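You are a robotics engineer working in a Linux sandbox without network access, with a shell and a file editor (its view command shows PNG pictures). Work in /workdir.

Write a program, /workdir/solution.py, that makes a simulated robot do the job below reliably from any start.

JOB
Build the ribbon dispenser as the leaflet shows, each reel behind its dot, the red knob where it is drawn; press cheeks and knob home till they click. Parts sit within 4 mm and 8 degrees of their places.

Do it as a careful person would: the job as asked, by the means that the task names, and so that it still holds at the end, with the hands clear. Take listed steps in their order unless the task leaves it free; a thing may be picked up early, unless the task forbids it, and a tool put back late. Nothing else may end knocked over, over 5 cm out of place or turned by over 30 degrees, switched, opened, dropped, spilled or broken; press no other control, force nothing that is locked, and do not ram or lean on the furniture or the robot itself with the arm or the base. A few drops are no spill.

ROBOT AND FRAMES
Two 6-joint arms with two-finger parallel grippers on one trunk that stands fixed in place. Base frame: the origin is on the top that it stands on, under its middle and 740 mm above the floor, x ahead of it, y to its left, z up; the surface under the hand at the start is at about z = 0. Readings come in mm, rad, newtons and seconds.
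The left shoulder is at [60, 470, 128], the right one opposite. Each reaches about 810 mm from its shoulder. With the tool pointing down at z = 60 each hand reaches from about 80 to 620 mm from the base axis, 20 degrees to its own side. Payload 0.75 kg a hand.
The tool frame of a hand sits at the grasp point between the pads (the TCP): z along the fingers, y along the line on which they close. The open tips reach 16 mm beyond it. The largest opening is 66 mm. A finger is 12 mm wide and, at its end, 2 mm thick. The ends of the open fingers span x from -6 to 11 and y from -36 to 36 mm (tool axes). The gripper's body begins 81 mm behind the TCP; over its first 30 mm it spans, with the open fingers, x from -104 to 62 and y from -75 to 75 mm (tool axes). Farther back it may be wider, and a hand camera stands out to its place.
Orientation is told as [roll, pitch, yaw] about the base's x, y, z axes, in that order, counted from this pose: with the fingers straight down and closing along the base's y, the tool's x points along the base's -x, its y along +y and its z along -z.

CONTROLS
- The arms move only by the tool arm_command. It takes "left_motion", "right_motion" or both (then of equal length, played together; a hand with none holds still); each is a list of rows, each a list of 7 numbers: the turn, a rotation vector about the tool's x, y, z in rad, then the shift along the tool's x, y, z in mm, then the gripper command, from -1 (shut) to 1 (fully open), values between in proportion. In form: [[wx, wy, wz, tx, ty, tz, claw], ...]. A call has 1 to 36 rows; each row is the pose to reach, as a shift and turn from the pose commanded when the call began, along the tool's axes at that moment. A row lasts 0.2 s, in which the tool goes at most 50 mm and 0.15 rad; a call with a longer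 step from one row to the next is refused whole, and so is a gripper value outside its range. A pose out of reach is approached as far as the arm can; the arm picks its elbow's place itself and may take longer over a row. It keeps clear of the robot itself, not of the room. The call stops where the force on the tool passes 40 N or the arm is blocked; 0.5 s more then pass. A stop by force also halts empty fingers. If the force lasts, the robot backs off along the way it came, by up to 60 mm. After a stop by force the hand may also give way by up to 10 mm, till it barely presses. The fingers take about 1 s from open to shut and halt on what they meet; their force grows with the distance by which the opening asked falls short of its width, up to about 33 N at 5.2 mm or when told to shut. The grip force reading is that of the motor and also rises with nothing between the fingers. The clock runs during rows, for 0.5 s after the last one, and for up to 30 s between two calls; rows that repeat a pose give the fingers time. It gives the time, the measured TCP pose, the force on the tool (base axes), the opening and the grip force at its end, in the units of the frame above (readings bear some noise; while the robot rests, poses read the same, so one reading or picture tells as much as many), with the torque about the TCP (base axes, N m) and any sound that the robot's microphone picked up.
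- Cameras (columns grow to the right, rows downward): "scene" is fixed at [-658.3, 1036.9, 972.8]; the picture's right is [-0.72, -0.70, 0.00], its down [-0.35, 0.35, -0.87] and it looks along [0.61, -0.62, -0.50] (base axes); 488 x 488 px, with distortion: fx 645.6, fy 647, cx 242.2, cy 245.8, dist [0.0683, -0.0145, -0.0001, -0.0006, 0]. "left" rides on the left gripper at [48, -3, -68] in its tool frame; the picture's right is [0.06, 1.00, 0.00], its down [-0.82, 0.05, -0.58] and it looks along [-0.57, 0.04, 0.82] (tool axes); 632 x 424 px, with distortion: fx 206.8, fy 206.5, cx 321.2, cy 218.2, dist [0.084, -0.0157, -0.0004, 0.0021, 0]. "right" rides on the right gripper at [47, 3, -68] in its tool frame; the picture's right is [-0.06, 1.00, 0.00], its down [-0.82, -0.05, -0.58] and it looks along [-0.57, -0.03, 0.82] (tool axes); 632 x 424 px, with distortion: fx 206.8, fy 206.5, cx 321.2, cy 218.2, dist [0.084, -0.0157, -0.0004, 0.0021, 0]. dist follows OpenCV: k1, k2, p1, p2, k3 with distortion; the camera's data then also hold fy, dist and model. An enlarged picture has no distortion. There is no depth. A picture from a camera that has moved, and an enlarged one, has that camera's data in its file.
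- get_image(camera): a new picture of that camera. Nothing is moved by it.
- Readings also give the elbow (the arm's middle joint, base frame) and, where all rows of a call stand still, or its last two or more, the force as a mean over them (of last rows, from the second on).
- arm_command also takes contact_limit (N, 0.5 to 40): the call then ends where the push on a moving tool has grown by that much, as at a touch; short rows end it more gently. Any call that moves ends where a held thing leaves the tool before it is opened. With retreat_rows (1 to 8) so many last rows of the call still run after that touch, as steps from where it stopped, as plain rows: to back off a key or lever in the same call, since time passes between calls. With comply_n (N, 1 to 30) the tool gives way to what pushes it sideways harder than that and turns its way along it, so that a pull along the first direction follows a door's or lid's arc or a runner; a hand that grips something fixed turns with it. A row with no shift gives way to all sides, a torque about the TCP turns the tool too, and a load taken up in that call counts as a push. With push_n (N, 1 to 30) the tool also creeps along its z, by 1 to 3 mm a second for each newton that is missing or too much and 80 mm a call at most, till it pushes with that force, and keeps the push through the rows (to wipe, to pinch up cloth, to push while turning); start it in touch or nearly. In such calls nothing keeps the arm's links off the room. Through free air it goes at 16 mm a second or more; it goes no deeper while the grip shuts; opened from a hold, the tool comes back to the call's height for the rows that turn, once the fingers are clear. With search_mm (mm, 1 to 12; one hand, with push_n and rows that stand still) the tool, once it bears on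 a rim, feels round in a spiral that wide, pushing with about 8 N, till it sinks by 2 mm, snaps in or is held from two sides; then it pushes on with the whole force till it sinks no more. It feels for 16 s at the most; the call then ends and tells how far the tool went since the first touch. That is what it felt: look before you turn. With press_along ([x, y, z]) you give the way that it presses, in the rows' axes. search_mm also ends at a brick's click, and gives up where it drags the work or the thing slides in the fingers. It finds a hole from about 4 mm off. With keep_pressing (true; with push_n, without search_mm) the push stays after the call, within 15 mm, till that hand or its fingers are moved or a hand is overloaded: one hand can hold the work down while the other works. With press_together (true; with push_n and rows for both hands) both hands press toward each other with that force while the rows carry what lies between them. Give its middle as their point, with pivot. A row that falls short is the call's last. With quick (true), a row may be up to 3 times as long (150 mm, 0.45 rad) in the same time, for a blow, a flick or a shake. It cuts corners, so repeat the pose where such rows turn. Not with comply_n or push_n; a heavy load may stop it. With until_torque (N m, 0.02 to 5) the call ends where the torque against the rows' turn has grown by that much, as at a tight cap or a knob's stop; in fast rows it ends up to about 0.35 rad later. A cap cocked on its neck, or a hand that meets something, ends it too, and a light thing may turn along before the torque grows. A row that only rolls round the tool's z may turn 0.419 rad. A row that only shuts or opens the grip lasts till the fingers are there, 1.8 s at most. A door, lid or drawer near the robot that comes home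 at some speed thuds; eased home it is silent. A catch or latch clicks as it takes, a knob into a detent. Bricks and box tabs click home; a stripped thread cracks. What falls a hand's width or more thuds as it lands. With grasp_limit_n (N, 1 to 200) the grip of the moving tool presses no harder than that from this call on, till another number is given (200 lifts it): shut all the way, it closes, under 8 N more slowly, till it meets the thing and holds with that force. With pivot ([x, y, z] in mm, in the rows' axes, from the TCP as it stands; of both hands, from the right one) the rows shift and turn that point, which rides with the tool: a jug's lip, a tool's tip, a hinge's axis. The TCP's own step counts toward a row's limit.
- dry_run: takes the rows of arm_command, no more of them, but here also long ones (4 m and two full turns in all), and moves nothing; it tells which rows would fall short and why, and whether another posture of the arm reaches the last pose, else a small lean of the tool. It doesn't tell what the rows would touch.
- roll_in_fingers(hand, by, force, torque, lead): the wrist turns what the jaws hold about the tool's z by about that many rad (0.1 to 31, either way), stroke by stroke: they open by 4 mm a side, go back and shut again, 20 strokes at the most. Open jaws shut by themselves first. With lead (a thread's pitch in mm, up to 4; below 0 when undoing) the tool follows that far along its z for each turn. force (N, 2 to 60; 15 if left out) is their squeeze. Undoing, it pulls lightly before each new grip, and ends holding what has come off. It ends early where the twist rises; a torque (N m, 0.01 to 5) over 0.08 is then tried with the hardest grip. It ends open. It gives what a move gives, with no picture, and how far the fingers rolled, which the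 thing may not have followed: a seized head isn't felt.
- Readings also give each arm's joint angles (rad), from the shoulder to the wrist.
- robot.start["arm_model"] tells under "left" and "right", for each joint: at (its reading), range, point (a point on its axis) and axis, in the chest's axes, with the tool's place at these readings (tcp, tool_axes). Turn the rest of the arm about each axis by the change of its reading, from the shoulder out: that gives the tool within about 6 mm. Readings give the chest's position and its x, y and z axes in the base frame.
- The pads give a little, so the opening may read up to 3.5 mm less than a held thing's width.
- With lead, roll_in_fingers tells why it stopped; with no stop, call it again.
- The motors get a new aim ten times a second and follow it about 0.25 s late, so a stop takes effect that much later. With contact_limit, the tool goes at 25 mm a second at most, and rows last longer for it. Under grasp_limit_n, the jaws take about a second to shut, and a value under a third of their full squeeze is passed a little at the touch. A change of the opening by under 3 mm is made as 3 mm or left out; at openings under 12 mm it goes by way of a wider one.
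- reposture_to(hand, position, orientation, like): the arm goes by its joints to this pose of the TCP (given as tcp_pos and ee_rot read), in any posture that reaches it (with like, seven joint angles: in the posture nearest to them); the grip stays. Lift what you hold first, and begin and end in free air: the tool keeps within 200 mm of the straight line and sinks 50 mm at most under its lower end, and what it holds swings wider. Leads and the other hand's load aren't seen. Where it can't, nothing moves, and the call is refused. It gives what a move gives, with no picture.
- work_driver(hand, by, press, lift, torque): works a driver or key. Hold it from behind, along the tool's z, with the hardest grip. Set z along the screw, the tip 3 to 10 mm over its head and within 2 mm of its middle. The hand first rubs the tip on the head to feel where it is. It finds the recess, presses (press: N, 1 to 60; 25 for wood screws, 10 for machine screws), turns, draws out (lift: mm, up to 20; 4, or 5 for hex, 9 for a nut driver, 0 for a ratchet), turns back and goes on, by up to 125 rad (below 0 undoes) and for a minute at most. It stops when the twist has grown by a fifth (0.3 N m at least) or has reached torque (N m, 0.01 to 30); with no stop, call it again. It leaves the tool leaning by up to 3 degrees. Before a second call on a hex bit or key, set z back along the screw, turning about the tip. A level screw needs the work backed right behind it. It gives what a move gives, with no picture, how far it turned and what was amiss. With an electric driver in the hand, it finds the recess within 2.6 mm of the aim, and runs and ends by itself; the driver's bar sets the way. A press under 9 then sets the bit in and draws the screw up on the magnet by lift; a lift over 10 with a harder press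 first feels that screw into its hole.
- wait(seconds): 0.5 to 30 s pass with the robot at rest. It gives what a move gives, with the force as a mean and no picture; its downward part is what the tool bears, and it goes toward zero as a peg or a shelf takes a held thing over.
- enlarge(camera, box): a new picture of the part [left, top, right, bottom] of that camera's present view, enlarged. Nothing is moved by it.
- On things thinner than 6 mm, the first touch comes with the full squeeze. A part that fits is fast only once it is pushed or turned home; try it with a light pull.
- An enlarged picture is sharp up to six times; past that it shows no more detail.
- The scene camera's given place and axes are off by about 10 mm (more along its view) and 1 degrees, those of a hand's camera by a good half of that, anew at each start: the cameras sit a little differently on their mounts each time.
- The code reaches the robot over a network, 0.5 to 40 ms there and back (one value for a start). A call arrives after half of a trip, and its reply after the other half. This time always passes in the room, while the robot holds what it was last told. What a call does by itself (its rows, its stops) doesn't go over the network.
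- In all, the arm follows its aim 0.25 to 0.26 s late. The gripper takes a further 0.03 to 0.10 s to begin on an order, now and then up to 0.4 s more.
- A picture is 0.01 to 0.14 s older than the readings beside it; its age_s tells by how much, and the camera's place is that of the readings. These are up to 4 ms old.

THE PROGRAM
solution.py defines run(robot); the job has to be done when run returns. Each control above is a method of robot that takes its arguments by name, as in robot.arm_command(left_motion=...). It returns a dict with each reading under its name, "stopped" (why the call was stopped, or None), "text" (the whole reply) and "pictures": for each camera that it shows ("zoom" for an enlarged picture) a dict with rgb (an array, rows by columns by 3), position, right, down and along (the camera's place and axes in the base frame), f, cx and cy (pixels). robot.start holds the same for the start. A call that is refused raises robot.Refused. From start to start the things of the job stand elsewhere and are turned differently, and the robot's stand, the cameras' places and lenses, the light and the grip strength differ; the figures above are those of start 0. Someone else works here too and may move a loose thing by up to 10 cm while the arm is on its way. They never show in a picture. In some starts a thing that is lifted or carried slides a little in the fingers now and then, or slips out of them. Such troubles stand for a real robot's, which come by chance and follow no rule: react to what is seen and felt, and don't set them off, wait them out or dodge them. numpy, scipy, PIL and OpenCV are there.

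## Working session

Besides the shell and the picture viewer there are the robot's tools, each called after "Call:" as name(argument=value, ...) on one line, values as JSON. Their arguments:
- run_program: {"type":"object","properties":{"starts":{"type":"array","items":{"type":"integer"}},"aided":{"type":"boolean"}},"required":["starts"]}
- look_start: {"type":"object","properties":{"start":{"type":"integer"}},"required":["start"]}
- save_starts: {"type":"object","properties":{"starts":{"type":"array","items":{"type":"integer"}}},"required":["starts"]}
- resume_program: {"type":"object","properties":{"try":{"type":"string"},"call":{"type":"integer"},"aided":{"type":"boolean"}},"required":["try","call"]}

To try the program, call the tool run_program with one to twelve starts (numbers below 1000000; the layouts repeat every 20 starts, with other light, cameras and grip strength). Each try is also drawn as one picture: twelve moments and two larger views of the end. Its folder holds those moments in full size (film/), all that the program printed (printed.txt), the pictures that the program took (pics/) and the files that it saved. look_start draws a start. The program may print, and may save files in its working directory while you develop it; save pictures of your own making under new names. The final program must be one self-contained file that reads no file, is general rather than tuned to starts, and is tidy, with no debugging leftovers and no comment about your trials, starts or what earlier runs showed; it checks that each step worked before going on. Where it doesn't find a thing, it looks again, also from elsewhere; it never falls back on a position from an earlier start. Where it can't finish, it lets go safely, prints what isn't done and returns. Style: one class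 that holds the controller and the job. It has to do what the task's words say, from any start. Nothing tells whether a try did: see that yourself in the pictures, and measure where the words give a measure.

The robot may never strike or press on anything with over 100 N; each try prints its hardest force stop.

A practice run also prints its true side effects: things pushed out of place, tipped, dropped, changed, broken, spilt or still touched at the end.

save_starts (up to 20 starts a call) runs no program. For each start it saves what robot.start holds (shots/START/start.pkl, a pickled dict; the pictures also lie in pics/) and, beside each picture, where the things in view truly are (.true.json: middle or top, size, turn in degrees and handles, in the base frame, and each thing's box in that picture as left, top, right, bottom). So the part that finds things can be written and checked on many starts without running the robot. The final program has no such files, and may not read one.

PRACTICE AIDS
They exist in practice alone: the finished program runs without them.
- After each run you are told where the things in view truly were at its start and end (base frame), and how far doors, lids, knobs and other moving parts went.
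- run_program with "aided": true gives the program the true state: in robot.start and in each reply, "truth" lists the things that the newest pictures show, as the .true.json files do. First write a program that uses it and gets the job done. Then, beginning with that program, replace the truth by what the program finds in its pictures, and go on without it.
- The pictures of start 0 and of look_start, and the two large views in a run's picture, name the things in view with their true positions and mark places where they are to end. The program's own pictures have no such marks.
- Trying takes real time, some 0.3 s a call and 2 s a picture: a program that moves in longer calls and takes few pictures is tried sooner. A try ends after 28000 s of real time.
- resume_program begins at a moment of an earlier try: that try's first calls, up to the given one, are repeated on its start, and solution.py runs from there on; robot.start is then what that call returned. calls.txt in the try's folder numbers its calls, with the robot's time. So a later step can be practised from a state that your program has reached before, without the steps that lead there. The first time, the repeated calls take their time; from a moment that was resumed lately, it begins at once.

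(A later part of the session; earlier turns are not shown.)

View /workdir/pics/m0.png

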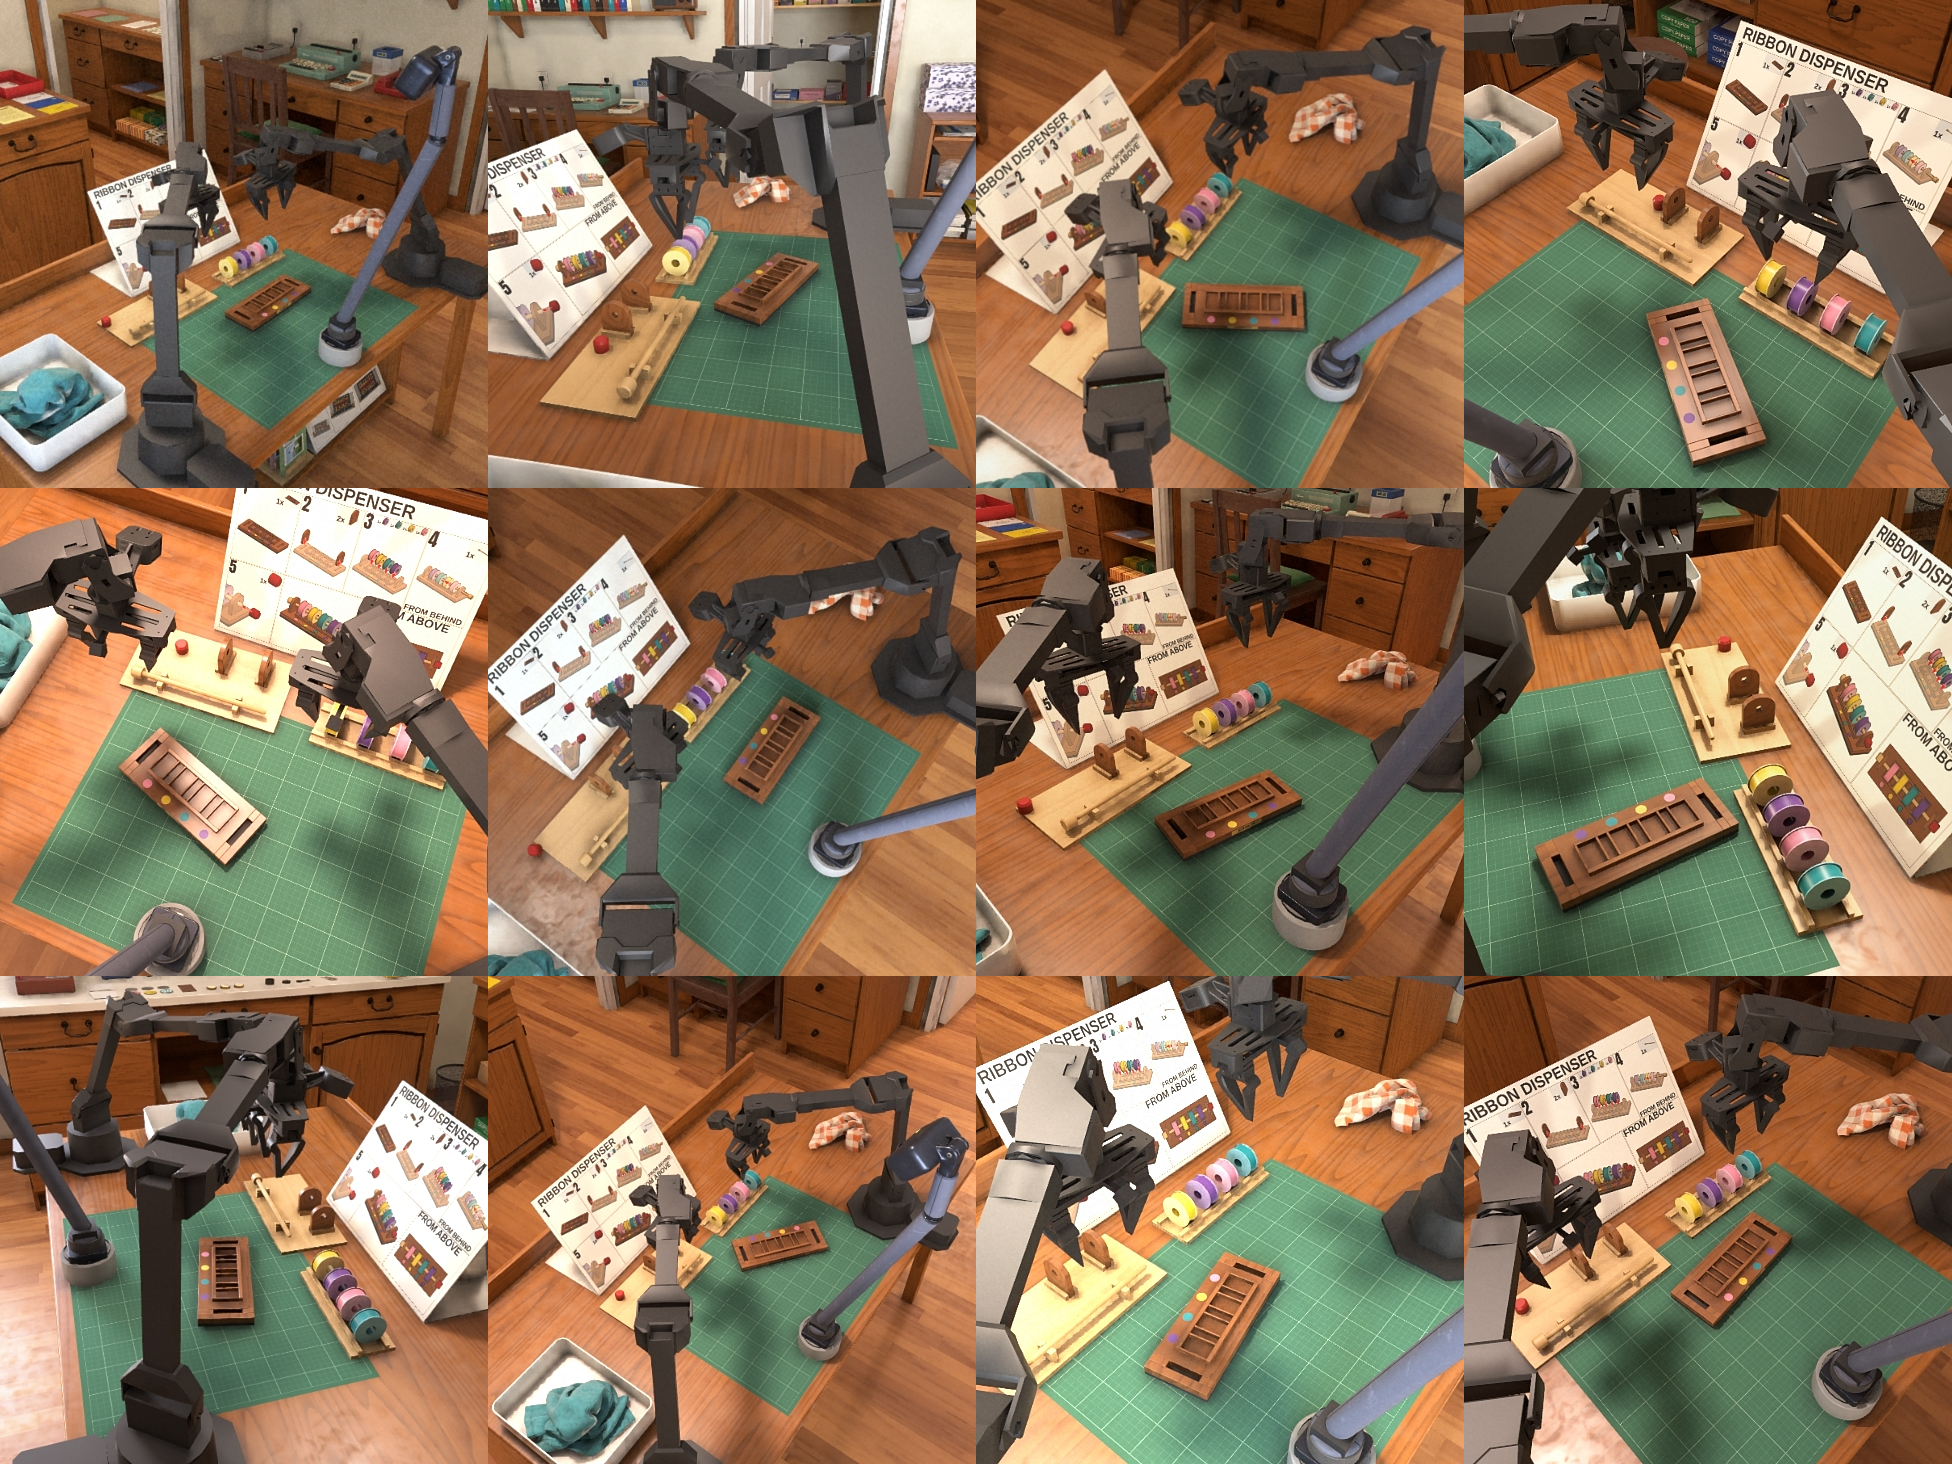

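```bash
cd /workdir; cat > solution.py <<'EOF'
import numpy as np
def run(robot):
    r=robot.enlarge(camera='scene', box=[240,0,488,248]); print(r['text']); print({k:v for k,v in r['pictures']['zoom'].items() if k!='rgb'}, r['pictures']['zoom']['rgb'].shape)
    r=robot.enlarge(camera='scene', box=[90,160,290,310])
    r=robot.enlarge(camera='scene', box=[150,280,340,470])
    r=robot.enlarge(camera='scene', box=[260,240,440,400])
    r=robot.enlarge(camera='left', box=[30,220,330,424])
    r=robot.enlarge(camera='right', box=[230,220,530,424])
    r=robot.arm_command(left_motion=[[0,0,0,0,40,0,1],[0,0,0,0,80,0,1],[0,0,0,0,120,0,1]],right_motion=[[0,0,0,0,-40,0,1],[0,0,0,0,-80,0,1],[0,0,0,0,-120,0,1]])
    print(r['text']); print(r.keys()); print(r.get('pictures',{}).keys())
    r=robot.enlarge(camera='scene', box=[240,0,488,248])
    print([m for m in dir(robot) if not m.startswith('_')])
EOF
```

```text
(no output)
```

Call:
run_program(starts=[3], aided=true)

```text
start 3: the program ran to its end; ended at 1 s after 8 calls; force stops 0; side effects: none; picture: runs/002_start3/film.png
truly, at the start (base frame, mm): dispenser base middle [235.0, -66.0, 14.0], turned -124.0 degrees; satin reel middle [421.0, -168.0, 36.0], turned 180.0 degrees; satin reel middle [421.0, -56.0, 36.0], turned 180.0 degrees; satin reel middle [421.0, -224.0, 36.0], turned 180.0 degrees; satin reel middle [421.0, -112.0, 36.0], turned 180.0 degrees; dispenser rod middle [382.0, 192.0, 27.0], turned 0.0 degrees; end cheek middle [461.0, 171.0, 39.0], turned -90.0 degrees; end cheek middle [461.0, 96.0, 39.0], turned -90.0 degrees; rod knob middle [463.0, 207.0, 19.0], turned 154.0 degrees; reel rack middle [420.0, -140.0, 8.0], turned -90.0 degrees; parts board middle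 [428.0, 191.0, 14.0], turned -90.0 degrees; dispenser leaflet middle [631.0, -3.0, 133.0], turned -92.0 degrees
truly, at the end (base frame, mm): dispenser base middle [235.0, -66.0, 14.0], turned -124.0 degrees; satin reel middle [421.0, -168.0, 36.0], turned 180.0 degrees; satin reel middle [421.0, -56.0, 36.0], turned 180.0 degrees; satin reel middle [421.0, -224.0, 36.0], turned 180.0 degrees; satin reel middle [421.0, -112.0, 36.0], turned 180.0 degrees; dispenser rod middle [382.0, 192.0, 27.0], turned 0.0 degrees; end cheek middle [461.0, 171.0, 39.0], turned -90.0 degrees; end cheek middle [461.0, 96.0, 39.0], turned -90.0 degrees; rod knob middle [463.0, 207.0, 19.0], turned 154.0 degrees; parts board middle [428.0, 191.0, 14.0], turned -90.0 degrees; reel rack middle [420.0, -140.0, 8.0], turned -90.0 degrees; teal t-shirt middle [331.0, 573.0, 36.0], its own corners (two of the hem, then the upper outer ends) [[335.0, 494.0, 5.0], [327.0, 566.0, 5.0], [429.0, 622.0, 5.0], [254.0, 518.0, 5.0]], the middle of its top edge [354.0, 657.0, 9.0], 20% lying open; washing tub middle [340.0, 570.0, 35.0], turned 0.0 degrees; checked napkin middle [309.0, -584.0, 20.0], its own corners [[237.0, -535.0, 1.0], [278.0, -643.0, 1.0], [277.0, -620.0, 38.0], [365.0, -463.0, 3.0]], 22% lying open; dispenser leaflet middle [631.0, -3.0, 133.0], turned -92.0 degrees
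1.99 times; it has an f, cx and cy of its own
{'position': array([-133. , -355.8,  752.6]), 'right': array([ 0.621 , -0.7838,  0.    ]), 'down': array([-0.5619, -0.4452, -0.6972]), 'along': array([ 0.5465,  0.4329, -0.7169]), 'f': 1225.5, 'cx': 4.2, 'cy': 482.8, 'age_s': 0.019} (488, 488, 3)
time_s: 1.2
left_tcp_pos: [325.0, 257.0, 218.0]
left_ee_rot: [0.01, 0.016, -0.002]
left_ft_force: [1.9, -0.9, 0.2]
left_moment: [-0.02, 0.0, 0.02]
left_width: 65.9
left_grip_force: 0.0
left_joint angles: [0.675, -0.052, 0.0, 1.665, 0.002, 1.548, 0.672]
left_elbow: [94.1, 442.1, 430.9]
right_tcp_pos: [324.5, -255.8, 217.2]
right_ee_rot: [-0.01, 0.015, 0.005]
right_ft_force: [1.2, 1.0, 0.3]
right_moment: [0.02, 0.04, -0.01]
right_width: 65.9
right_grip_force: 0.1
right_joint angles: [0.679, -0.049, 0.0, 1.667, 0.003, 1.545, 0.674]
right_elbow: [94.9, -442.0, 431.0]
left joints allow a turn about the tool's z of: [3.665, -2.269]
right joints allow a turn about the tool's z of: [2.269, -3.665]
chest position: [-0.0, -0.1, 128.0]
chest axes: [[1.0, 0.0, 0.0], [0.0, 1.0, 0.0], [0.0, 0.0, 1.0]]
dict_keys(['stopped', 'text', 'time_s', 'left_tcp_pos', 'left_ee_rot', 'left_ft_force', 'left_moment', 'left_width', 'left_grip_force', 'left_joint angles', 'left_elbow', 'right_tcp_pos', 'right_ee_rot', 'right_ft_force', 'right_moment', 'right_width', 'right_grip_force', 'right_joint angles', 'right_elbow', "left joints allow a turn about the tool's z of", "right joints allow a turn about the tool's z of", 'chest position', 'chest axes', 'truth', 'pictures'])
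dict_keys([])
['Refused', 'start']
```

```bash
cd /workdir; ls -R runs/002_start3; cat runs/002_start3/calls.txt; cat runs/002_start3/printed.txt | head -20; python3 -c "
from PIL import Image
import glob
fs=sorted(glob.glob('runs/002_start3/pics/*zoom*.png'))
print(fs)
W=Image.new('RGB',(640*3,490*3))
for s,f in enumerate(fs):
    W.paste(Image.open(f),((s%3)*640,(s//3)*490))
W.save('pics/m1.png')
"
```

```text
runs/002_start3:
calls.txt
film
film.png
pics
printed.txt
solution.py

runs/002_start3/film:
00_0s.png
01_0s.png
02_0s.png
03_0s.png
04_0s.png
05_0s.png
06_1s.png
07_1s.png
08_1s.png
09_1s.png
10_1s.png
11_1s.png

runs/002_start3/pics:
000_left.json
000_left.png
000_right.json
000_right.png
000_scene.json
000_scene.png
001_zoom.json
001_zoom.png
002_zoom.json
002_zoom.png
003_zoom.json
003_zoom.png
004_zoom.json
004_zoom.png
005_zoom.json
005_zoom.png
006_zoom.json
006_zoom.png
008_zoom.json
008_zoom.png
1 0.0 s enlarge
2 0.0 s enlarge
3 0.1 s enlarge
4 0.1 s enlarge
5 0.1 s enlarge
6 0.1 s enlarge
7 1.2 s arm_command
8 1.2 s enlarge
1.99 times; it has an f, cx and cy of its own
{'position': array([-133. , -355.8,  752.6]), 'right': array([ 0.621 , -0.7838,  0.    ]), 'down': array([-0.5619, -0.4452, -0.6972]), 'along': array([ 0.5465,  0.4329, -0.7169]), 'f': 1225.5, 'cx': 4.2, 'cy': 482.8, 'age_s': 0.019} (488, 488, 3)
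time_s: 1.2
left_tcp_pos: [325.0, 257.0, 218.0]
left_ee_rot: [0.01, 0.016, -0.002]
left_ft_force: [1.9, -0.9, 0.2]
left_moment: [-0.02, 0.0, 0.02]
left_width: 65.9
left_grip_force: 0.0
left_joint angles: [0.675, -0.052, 0.0, 1.665, 0.002, 1.548, 0.672]
left_elbow: [94.1, 442.1, 430.9]
right_tcp_pos: [324.5, -255.8, 217.2]
right_ee_rot: [-0.01, 0.015, 0.005]
right_ft_force: [1.2, 1.0, 0.3]
right_moment: [0.02, 0.04, -0.01]
right_width: 65.9
right_grip_force: 0.1
right_joint angles: [0.679, -0.049, 0.0, 1.667, 0.003, 1.545, 0.674]
right_elbow: [94.9, -442.0, 431.0]
left joints allow a turn about the tool's z of: [3.665, -2.269]
['runs/002_start3/pics/001_zoom.png', 'runs/002_start3/pics/002_zoom.png', 'runs/002_start3/pics/003_zoom.png', 'runs/002_start3/pics/004_zoom.png', 'runs/002_start3/pics/005_zoom.png', 'runs/002_start3/pics/006_zoom.png', 'runs/002_start3/pics/008_zoom.png']
```

View /workdir/pics/m1.png

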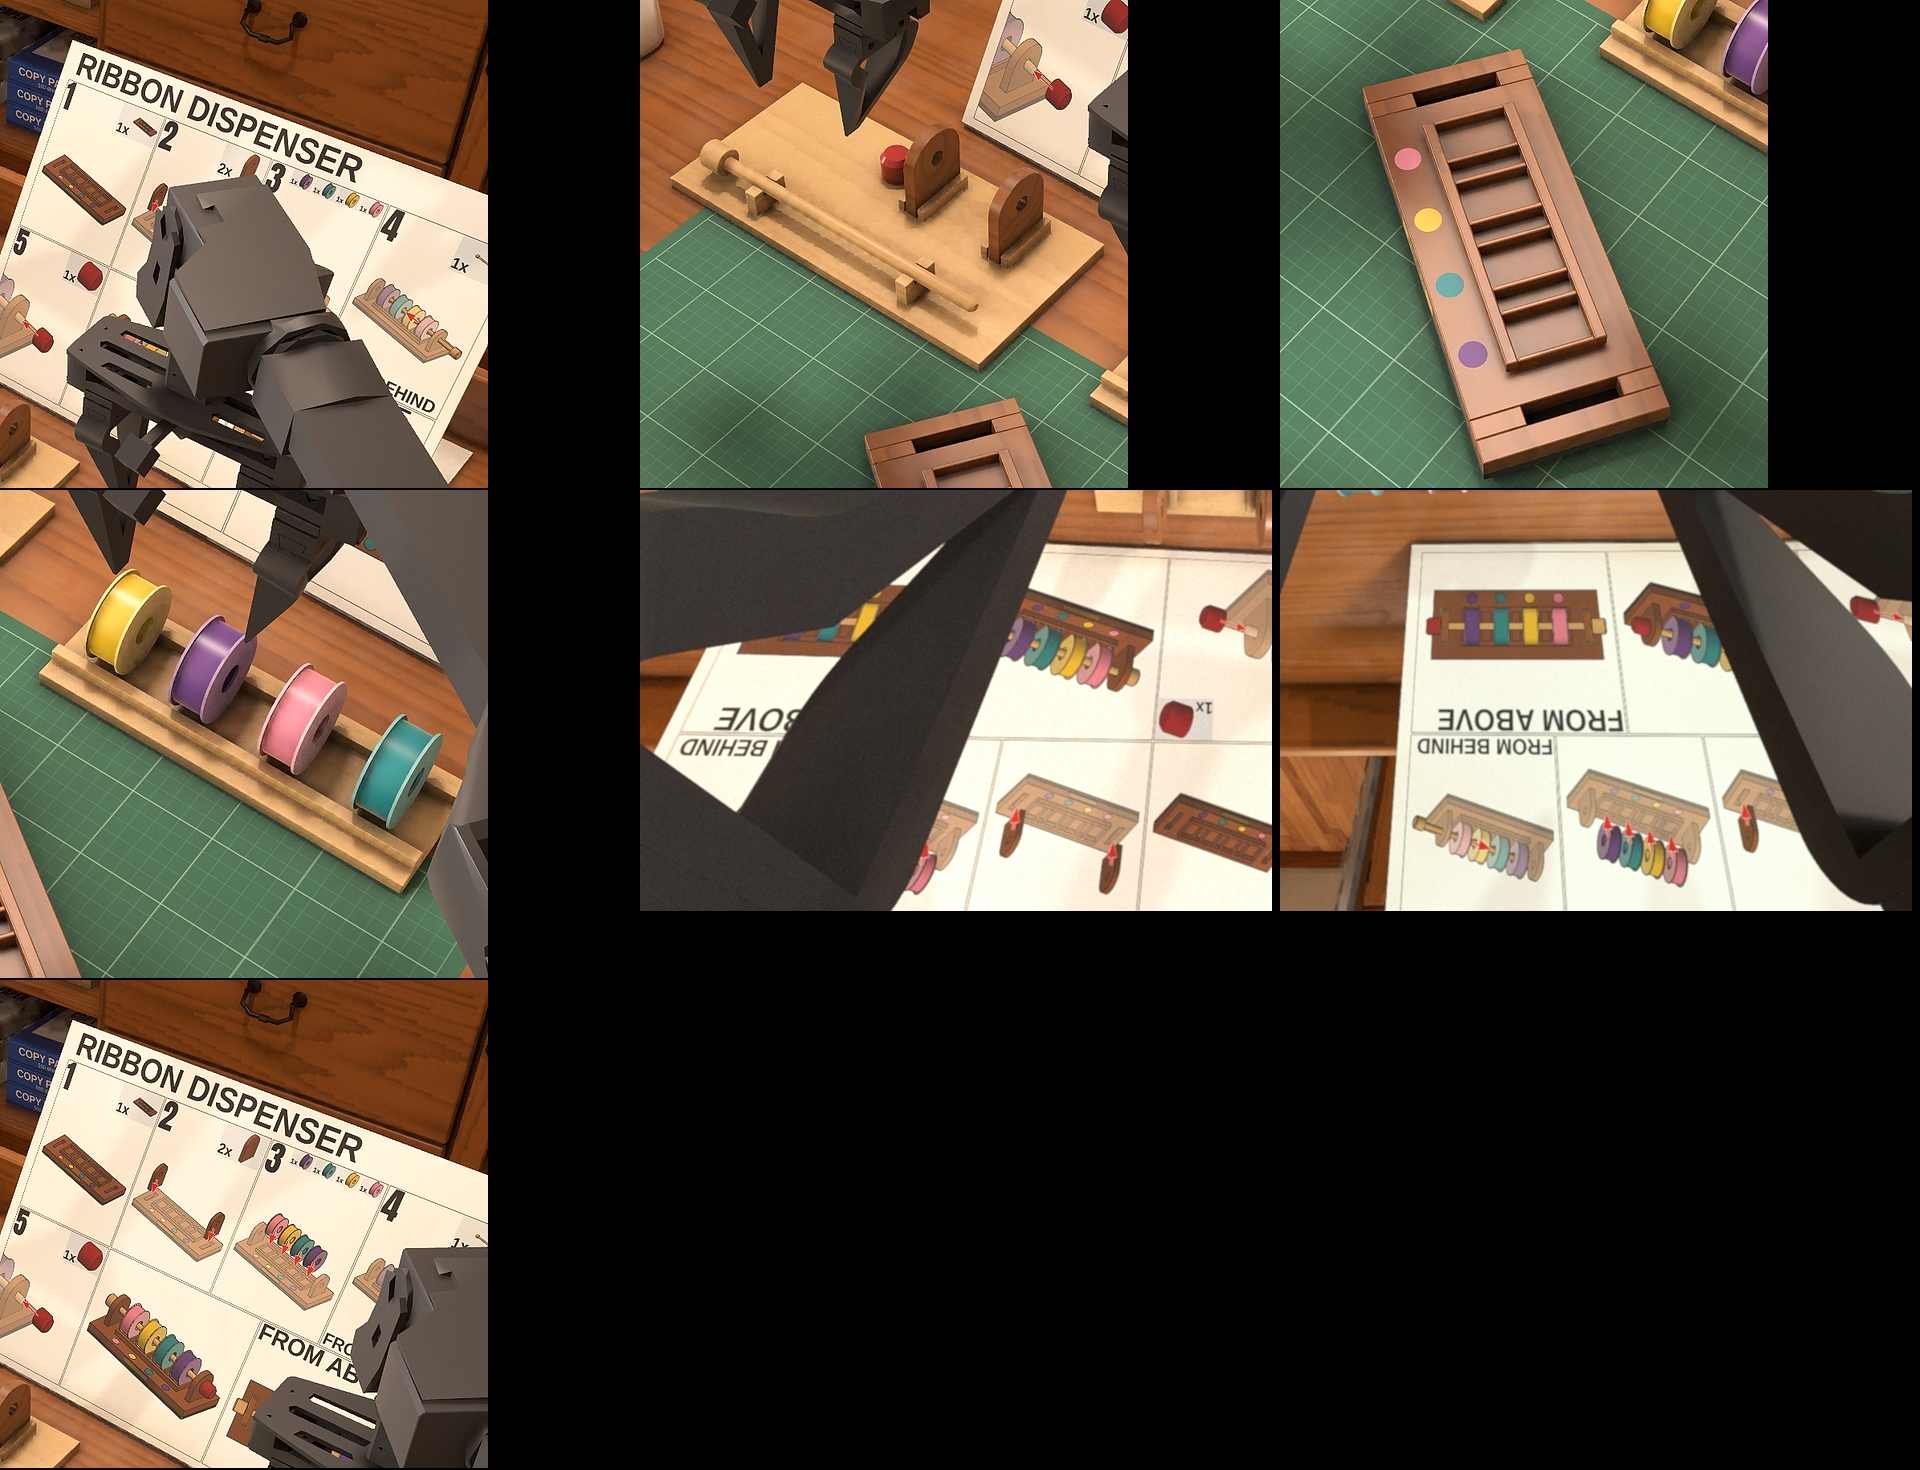

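View /workdir/runs/002_start3/film.png

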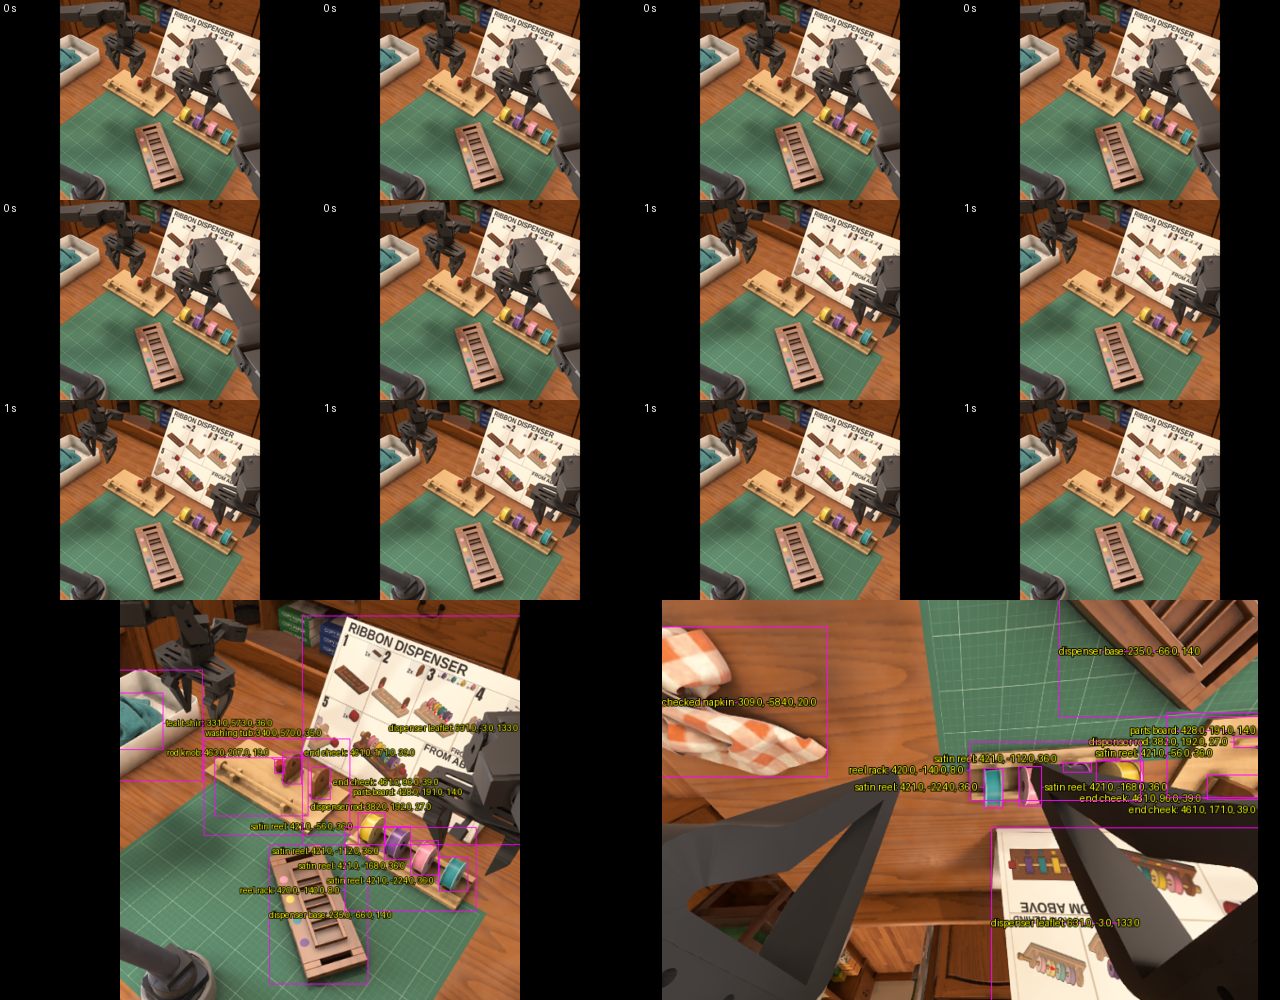

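```bash
mkdir -p /workdir/dev; cd /workdir; cat > dev/ctl0.py <<'EOF'
import numpy as np, pickle, json
from scipy.spatial.transform import Rotation as Rot
R0=np.diag([-1.,1,-1])
def rpy(r=0,p=0,y=0): return Rot.from_euler('xyz',[r,p,y]).as_matrix()@R0
def ori(yaw=0,pitch=0,roll=0): return rpy(np.radians(roll),np.radians(pitch),np.radians(yaw))
class C:
    def __init__(s,robot):
        s.r=robot; s.last=robot.start; s.grip={'left':1.,'right':1.}; s.log=[]
        s.cmd={h:s.pose(h) for h in s.grip}
    def pose(s,h):
        return np.array(s.last[h+'_tcp_pos'],float), rpy(*s.last[h+'_ee_rot'])
    def rows(s,h,p,R,v=25,w=0.1,hold=1):
        p0,Rc=s.cmd[h]
        t=Rc.T@(np.asarray(p,float)-p0); rv=Rot.from_matrix(Rc.T@R).as_rotvec()
        n=int(max(1,np.ceil(np.linalg.norm(t)/v),np.ceil(np.linalg.norm(rv)/w)))
        n=min(n,36-hold)
        return [[*(rv*min(k,n)/n),*(t*min(k,n)/n),s.grip[h]] for k in range(1,n+1+hold)]
    def go(s,h,p,R=None,grip=None,v=25,w=0.1,hold=1,**kw):
        if R is None: R=s.cmd[h][1]
        if grip is not None: s.grip[h]=grip
        rows=[[float(x) for x in r] for r in s.rows(h,p,R,v,w,hold)]
        s.last=s.r.arm_command(**{h+'_motion':rows},**kw)
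        s.cmd[h]=(np.array(p,float),R)
        if s.last['stopped']:
            print('STOPPED',s.last['stopped']); s.cmd[h]=s.pose(h)
        q,Q=s.pose(h)
        print(h,'cmd',np.round(p,1),'err',np.round(q-p,1),'rot',np.round(np.degrees(Rot.from_matrix(Q@R.T).as_rotvec()),2),'F',s.last[h+'_ft_force'],'w',s.last[h+'_width'],'t',s.last['time_s'])
        return s.last
    def keep(s,tag,r,cam):
        p=r['pictures'][cam]
        s.log.append(dict(tag=tag,pic=p,read={k:v for k,v in s.last.items() if k not in('pictures','truth','text','arm_model')},truth=r.get('truth')))
        return p
    def snap(s,cam,tag=''):
        return s.keep(tag+':'+cam,s.r.get_image(camera=cam),cam)
    def zoom(s,cam,box,tag=''):
        return s.keep(tag+':'+cam+':z',s.r.enlarge(camera=cam,box=[float(b) for b in box]),'zoom')
    def save(s): pickle.dump(s.log,open('log.pkl','wb'))
EOF
cat dev/ctl0.py > solution.py; cat >> solution.py <<'EOF'
def run(robot):
    c=C(robot)
    print(robot.start['text'])
    c.go('left',[300,330,220],ori()); c.go('right',[200,-250,220],ori())
    c.zoom('scene',[240,20,488,260],'leaf')
    c.zoom('scene',[245,50,365,170],'leaf');c.zoom('scene',[345,70,488,213],'leaf');c.zoom('scene',[230,110,350,230],'leaf');c.zoom('scene',[310,150,430,270],'leaf')
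    c.zoom('scene',[170,185,260,275],'cheek'); c.zoom('scene',[100,180,190,270],'rod'); c.zoom('scene',[160,215,250,305],'rod')
    c.zoom('scene',[175,290,275,390],'base'); c.zoom('scene',[205,370,305,470],'base'); c.zoom('scene',[280,255,370,345],'reel')
    p=np.array([300,200,150.])
    c.go('left',p,ori())
    for ax in range(3):
        for d in [1,1,1,1,1,1,-1,-1,-1,-1,-1,-1,-1,-1,-1,-1]:
            p=p.copy();p[ax]+=d
            c.go('left',p)
    c.snap('left','open')
    for g in [0.3,-0.3,-0.7,-1]:
        c.go('left',p,grip=g,hold=4); c.snap('left','g%g'%g)
    c.go('left',p,grip=1,hold=4)
    c.save()
EOF
```

```text
(no output)
```

Call:
run_program(starts=[3], aided=true)

```text
start 3: the program ran to its end; ended at 60 s after 72 calls; force stops 0; side effects: none; picture: runs/003_start3/film.png
truly, at the start (base frame, mm): dispenser base middle [235.0, -66.0, 14.0], turned -124.0 degrees; satin reel middle [421.0, -168.0, 36.0], turned 180.0 degrees; satin reel middle [421.0, -56.0, 36.0], turned 180.0 degrees; satin reel middle [421.0, -224.0, 36.0], turned 180.0 degrees; satin reel middle [421.0, -112.0, 36.0], turned 180.0 degrees; dispenser rod middle [382.0, 192.0, 27.0], turned 0.0 degrees; end cheek middle [461.0, 171.0, 39.0], turned -90.0 degrees; end cheek middle [461.0, 96.0, 39.0], turned -90.0 degrees; rod knob middle [463.0, 207.0, 19.0], turned 154.0 degrees; reel rack middle [420.0, -140.0, 8.0], turned -90.0 degrees; parts board middle [428.0, 191.0, 14.0], turned -90.0 degrees; dispenser leaflet middle [631.0, -3.0, 133.0], turned -92.0 degrees
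truly, at the end (base frame, mm): dispenser base middle [235.0, -66.0, 14.0], turned -124.0 degrees; satin reel middle [421.0, -168.0, 36.0], turned 180.0 degrees; satin reel middle [421.0, -56.0, 36.0], turned 180.0 degrees; satin reel middle [421.0, -224.0, 36.0], turned 180.0 degrees; satin reel middle [421.0, -112.0, 36.0], turned 180.0 degrees; dispenser rod middle [382.0, 192.0, 27.0], turned 0.0 degrees; end cheek middle [461.0, 171.0, 39.0], turned -90.0 degrees; end cheek middle [461.0, 96.0, 39.0], turned -90.0 degrees; rod knob middle [463.0, 207.0, 19.0], turned 154.0 degrees; parts board middle [428.0, 191.0, 14.0], turned -90.0 degrees; reel rack middle [420.0, -140.0, 8.0], turned -90.0 degrees; dispenser leaflet middle [631.0, -3.0, 133.0], turned -92.0 degrees; teal t-shirt middle [331.0, 573.0, 36.0], its own corners (two of the hem, then the upper outer ends) [[335.0, 494.0, 5.0], [327.0, 566.0, 5.0], [429.0, 622.0, 5.0], [254.0, 518.0, 5.0]], the middle of its top edge [354.0, 657.0, 9.0], 20% lying open; washing tub middle [340.0, 570.0, 35.0], turned 0.0 degrees; checked napkin middle [309.0, -584.0, 20.0], its own corners [[237.0, -535.0, 1.0], [278.0, -643.0, 1.0], [277.0, -620.0, 38.0], [365.0, -463.0, 3.0]], 22% lying open
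, -0.3] w 65.9 t 33.0
left cmd [296. 198. 150.] err [-0.2  3.5 -0.5] rot [-0.    0.11  0.11] F [-1.6, 0.7, -0.4] w 65.9 t 33.9
left cmd [296. 197. 150.] err [0.5 3.1 0.8] rot [-0.17 -0.11  0.11] F [-0.4, 1.4, -0.2] w 65.9 t 34.8
left cmd [296. 196. 150.] err [-0.1  2.9  1.2] rot [-0.17 -0.11  0.11] F [-1.3, 1.8, 0.0] w 65.9 t 35.7
left cmd [296. 196. 151.] err [-0.7  2.6  0.6] rot [-0.11 -0.    0.11] F [-1.6, 1.3, -0.5] w 65.9 t 36.6
left cmd [296. 196. 152.] err [-0.1  2.   1.5] rot [-0.17 -0.11  0.11] F [-1.3, 1.0, -0.8] w 65.9 t 37.5
left cmd [296. 196. 153.] err [0.  1.9 0.6] rot [-0.17 -0.11  0.11] F [-0.5, 1.3, -1.4] w 65.9 t 38.4
left cmd [296. 196. 154.] err [-0.7  2.1 -0.2] rot [-0.11 -0.    0.11] F [-0.2, 1.3, -0.7] w 65.9 t 39.3
left cmd [296. 196. 155.] err [-1.   2.4 -0.8] rot [0.   0.11 0.  ] F [-0.1, 1.2, -0.5] w 65.9 t 40.3
left cmd [296. 196. 156.] err [-0.7  1.9 -0.8] rot [0.   0.11 0.  ] F [-0.7, 0.8, -0.7] w 65.9 t 41.2
left cmd [296. 196. 155.] err [-0.7  1.8  0.4] rot [0.   0.11 0.  ] F [-0.8, 1.2, -1.0] w 65.9 t 42.1
left cmd [296. 196. 154.] err [-0.1  1.3  1.5] rot [-0.17 -0.11 -0.  ] F [-0.4, 1.1, -0.2] w 65.9 t 43.0
left cmd [296. 196. 153.] err [0.2 0.4 2.4] rot [-0.4  -0.17 -0.  ] F [0.0, 1.1, 0.9] w 65.9 t 43.9
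left cmd [296. 196. 152.] err [ 0.9 -0.3  3. ] rot [-0.63 -0.4  -0.  ] F [-0.1, 0.4, 1.1] w 65.9 t 44.8
left cmd [296. 196. 151.] err [ 0.9 -0.3  3.6] rot [-0.63 -0.4  -0.  ] F [1.0, 0.3, 1.5] w 65.9 t 45.7
left cmd [296. 196. 150.] err [ 0.8 -0.1  4.1] rot [-0.63 -0.4  -0.  ] F [-1.0, -1.0, 0.4] w 65.9 t 46.6
left cmd [296. 196. 149.] err [ 0.6 -0.1  3.8] rot [-0.63 -0.4  -0.  ] F [0.1, 0.4, 0.6] w 65.9 t 47.6
left cmd [296. 196. 148.] err [ 0.4 -0.1  4.2] rot [-0.63 -0.4  -0.  ] F [0.0, 0.3, -0.2] w 65.9 t 48.5
left cmd [296. 196. 147.] err [ 0.8 -0.4  4.2] rot [-0.63 -0.4  -0.  ] F [0.8, 0.1, 0.7] w 65.9 t 49.4
left cmd [296. 196. 146.] err [ 0.8 -0.2  4. ] rot [-0.63 -0.4  -0.  ] F [0.1, 0.0, 0.9] w 65.9 t 50.3
left cmd [296. 196. 146.] err [ 0.7 -0.1  3.7] rot [-0.63 -0.4  -0.  ] F [-0.5, 0.8, -0.2] w 43.0 t 52.2
left cmd [296. 196. 146.] err [ 0.4 -0.1  3.4] rot [-0.52 -0.4  -0.  ] F [-0.2, -0.2, 0.7] w 23.0 t 54.1
left cmd [296. 196. 146.] err [0.3 0.  3.2] rot [-0.52 -0.29 -0.  ] F [-0.1, 0.2, 0.5] w 9.9 t 55.9
left cmd [296. 196. 146.] err [0.3 0.2 1.5] rot [-0.63 -0.4  -0.  ] F [1.2, -0.9, 0.9] w 0.0 t 57.6
left cmd [296. 196. 146.] err [-0.3  0.9  1.4] rot [-0.4  -0.17 -0.  ] F [-0.3, 0.0, 0.5] w 65.9 t 59.9
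```

```bash
cd /workdir; sed -n '1,3p;11,12p;20,58p' runs/003_start3/printed.txt | cut -c1-120; ls runs/003_start3; cat > dev/mont.py <<'EOF'
import sys, pickle
from PIL import Image, ImageDraw
import numpy as np
def mont(ims,out,cols=3,scale=1.0,labels=None):
    ims=[Image.fromarray(i) if isinstance(i,np.ndarray) else i for i in ims]
    if scale!=1: ims=[i.resize((int(i.width*scale),int(i.height*scale)),Image.LANCZOS) for i in ims]
    w=max(i.width for i in ims); h=max(i.height for i in ims)
    W=Image.new('RGB',(w*min(cols,len(ims)),h*((len(ims)+cols-1)//cols)))
    for k,i in enumerate(ims):
        W.paste(i,((k%cols)*w,(k//cols)*h))
        if labels: ImageDraw.Draw(W).text(((k%cols)*w+3,(k//cols)*h+3),str(labels[k]),fill=(0,255,255))
    W.save(out)
if __name__=='__main__':
    L=pickle.load(open(sys.argv[1]+'/log.pkl','rb'))
    idx=eval(sys.argv[2]) if len(sys.argv)>2 else range(len(L))
    mont([L[i]['pic']['rgb'] for i in idx],'/workdir/pics/m.png',int(sys.argv[3]) if len(sys.argv)>3 else 3,float(sys.argv[4]) if len(sys.argv)>4 else 1,[f"{i} {L[i]['tag']}" for i in idx])
EOF
python3 dev/mont.py runs/003_start3 'range(11)' 4
```

```text
time_s: 0.0
left_tcp_pos: [324.5, 138.8, 216.3]
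left_ee_rot: [0.016, 0.014, -0.005]
right_ee_rot: [-0.016, 0.014, 0.007]
right_ft_force: [-0.9, -0.1, -0.2]
left cmd [300 330 220] err [ 1.1 -2.5 -1.8] rot [-0.4  -0.23 -0.23] F [1.8, -0.9, 0.2] w 65.9 t 2.4
right cmd [ 200 -250  220] err [ 1.9  0.2 -0.1] rot [ 0.11 -0.17  0.11] F [2.2, 1.2, 0.1] w 65.9 t 4.5
left cmd [300. 200. 150.] err [-2.3  3.7  0.4] rot [-0.11  0.11  0.  ] F [-0.8, 1.3, 0.2] w 65.9 t 6.5
left cmd [301. 200. 150.] err [-2.3  2.7  0.9] rot [-0.17  0.    0.  ] F [-2.5, 0.9, -0.7] w 65.9 t 7.4
left cmd [302. 200. 150.] err [-3.2  2.6  0.5] rot [-0.17  0.11  0.  ] F [-0.4, -0.6, 0.0] w 65.9 t 8.3
left cmd [303. 200. 150.] err [-3.5  1.8 -0.2] rot [-0.11  0.11  0.  ] F [-1.3, 1.8, 0.2] w 65.9 t 9.2
left cmd [304. 200. 150.] err [-4.1  1.   0.7] rot [-0.17  0.    0.  ] F [-1.5, 0.8, -0.3] w 65.9 t 10.1
left cmd [305. 200. 150.] err [-3.4  0.1  0.5] rot [-0.17  0.    0.  ] F [-1.9, 2.4, -0.5] w 65.9 t 11.1
left cmd [306. 200. 150.] err [-3.6 -0.1  0.8] rot [-0.17 -0.    0.11] F [-1.3, 1.0, -0.5] w 65.9 t 12.0
left cmd [305. 200. 150.] err [-2.5 -0.2  0.8] rot [-0.29 -0.    0.11] F [-1.4, 0.8, -0.7] w 65.9 t 12.9
left cmd [304. 200. 150.] err [-1.4 -0.2  0.8] rot [-0.29 -0.    0.11] F [-0.5, -0.8, -0.6] w 65.9 t 13.8
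left cmd [303. 200. 150.] err [-0.4 -0.2  0.8] rot [-0.29 -0.11  0.11] F [0.7, 0.8, -0.2] w 65.9 t 14.7
left cmd [302. 200. 150.] err [ 0.7 -0.3  0.8] rot [-0.29 -0.11  0.11] F [0.0, -0.4, 1.0] w 65.9 t 15.6
left cmd [301. 200. 150.] err [ 1.6 -0.3  0.6] rot [-0.29 -0.11  0.11] F [1.7, -0.2, 0.6] w 65.9 t 16.5
left cmd [300. 200. 150.] err [ 2.6 -0.2  0.5] rot [-0.29 -0.11  0.11] F [0.9, -1.7, 0.3] w 65.9 t 17.4
left cmd [299. 200. 150.] err [ 3.2 -0.2  0.1] rot [-0.29 -0.11  0.11] F [1.1, -1.3, 0.3] w 65.9 t 18.4
left cmd [298. 200. 150.] err [ 3.1 -0.9 -0.7] rot [-0.17 -0.    0.11] F [1.3, -0.3, 0.4] w 65.9 t 19.3
left cmd [297. 200. 150.] err [ 2.1 -0.4 -1.7] rot [-0.    0.23  0.11] F [1.4, -1.1, 0.6] w 65.9 t 20.2
left cmd [296. 200. 150.] err [ 3.  -0.3 -1.7] rot [-0.    0.23  0.11] F [0.8, -1.4, 0.3] w 65.9 t 21.1
left cmd [296. 201. 150.] err [ 2. -1. -2.] rot [0.11 0.23 0.11] F [1.9, -1.1, 0.2] w 65.9 t 22.0
left cmd [296. 202. 150.] err [ 1.5 -1.5 -2. ] rot [0.11 0.23 0.11] F [2.7, -1.5, 0.3] w 65.9 t 22.9
left cmd [296. 203. 150.] err [ 1.5 -2.2 -1.7] rot [0.11 0.23 0.11] F [1.3, -2.1, -0.1] w 65.9 t 23.8
left cmd [296. 204. 150.] err [ 1.  -2.7 -1.5] rot [0.11 0.23 0.11] F [1.1, -1.6, 0.6] w 65.9 t 24.7
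left cmd [296. 205. 150.] err [ 0.6 -2.9 -2.6] rot [0.11 0.23 0.11] F [1.2, -1.7, -0.1] w 65.9 t 25.6
left cmd [296. 206. 150.] err [-0.1 -3.4 -2.4] rot [0.11 0.23 0.11] F [1.6, -1.0, 0.5] w 65.9 t 26.6
left cmd [296. 205. 150.] err [-0.1 -2.3 -2.4] rot [0.11 0.23 0.11] F [0.3, -2.0, 0.0] w 65.9 t 27.5
left cmd [296. 204. 150.] err [-0.1 -1.3 -2.4] rot [0.11 0.23 0.11] F [0.8, 0.3, -0.9] w 65.9 t 28.4
left cmd [296. 203. 150.] err [-0.1 -0.3 -2.4] rot [0.11 0.23 0.11] F [-0.1, -0.4, -0.6] w 65.9 t 29.3
left cmd [296. 202. 150.] err [-0.4  1.  -2.2] rot [0.17 0.29 0.11] F [0.2, 0.7, -0.5] w 65.9 t 30.2
left cmd [296. 201. 150.] err [-0.3  1.9 -2.1] rot [0.11 0.29 0.11] F [-0.1, 0.9, -1.1] w 65.9 t 31.1
left cmd [296. 200. 150.] err [ 0.2  2.5 -1. ] rot [0.11 0.17 0.11] F [-0.5, 1.0, -0.6] w 65.9 t 32.0
left cmd [296. 199. 150.] err [ 0.1  3.  -0.7] rot [-0.    0.11  0.11] F [-1.2, 1.1, -0.3] w 65.9 t 33.0
left cmd [296. 198. 150.] err [-0.2  3.5 -0.5] rot [-0.    0.11  0.11] F [-1.6, 0.7, -0.4] w 65.9 t 33.9
left cmd [296. 197. 150.] err [0.5 3.1 0.8] rot [-0.17 -0.11  0.11] F [-0.4, 1.4, -0.2] w 65.9 t 34.8
left cmd [296. 196. 150.] err [-0.1  2.9  1.2] rot [-0.17 -0.11  0.11] F [-1.3, 1.8, 0.0] w 65.9 t 35.7
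left cmd [296. 196. 151.] err [-0.7  2.6  0.6] rot [-0.11 -0.    0.11] F [-1.6, 1.3, -0.5] w 65.9 t 36.6
left cmd [296. 196. 152.] err [-0.1  2.   1.5] rot [-0.17 -0.11  0.11] F [-1.3, 1.0, -0.8] w 65.9 t 37.5
left cmd [296. 196. 153.] err [0.  1.9 0.6] rot [-0.17 -0.11  0.11] F [-0.5, 1.3, -1.4] w 65.9 t 38.4
left cmd [296. 196. 154.] err [-0.7  2.1 -0.2] rot [-0.11 -0.    0.11] F [-0.2, 1.3, -0.7] w 65.9 t 39.3
calls.txt
film
film.png
log.pkl
pics
printed.txt
solution.py
```

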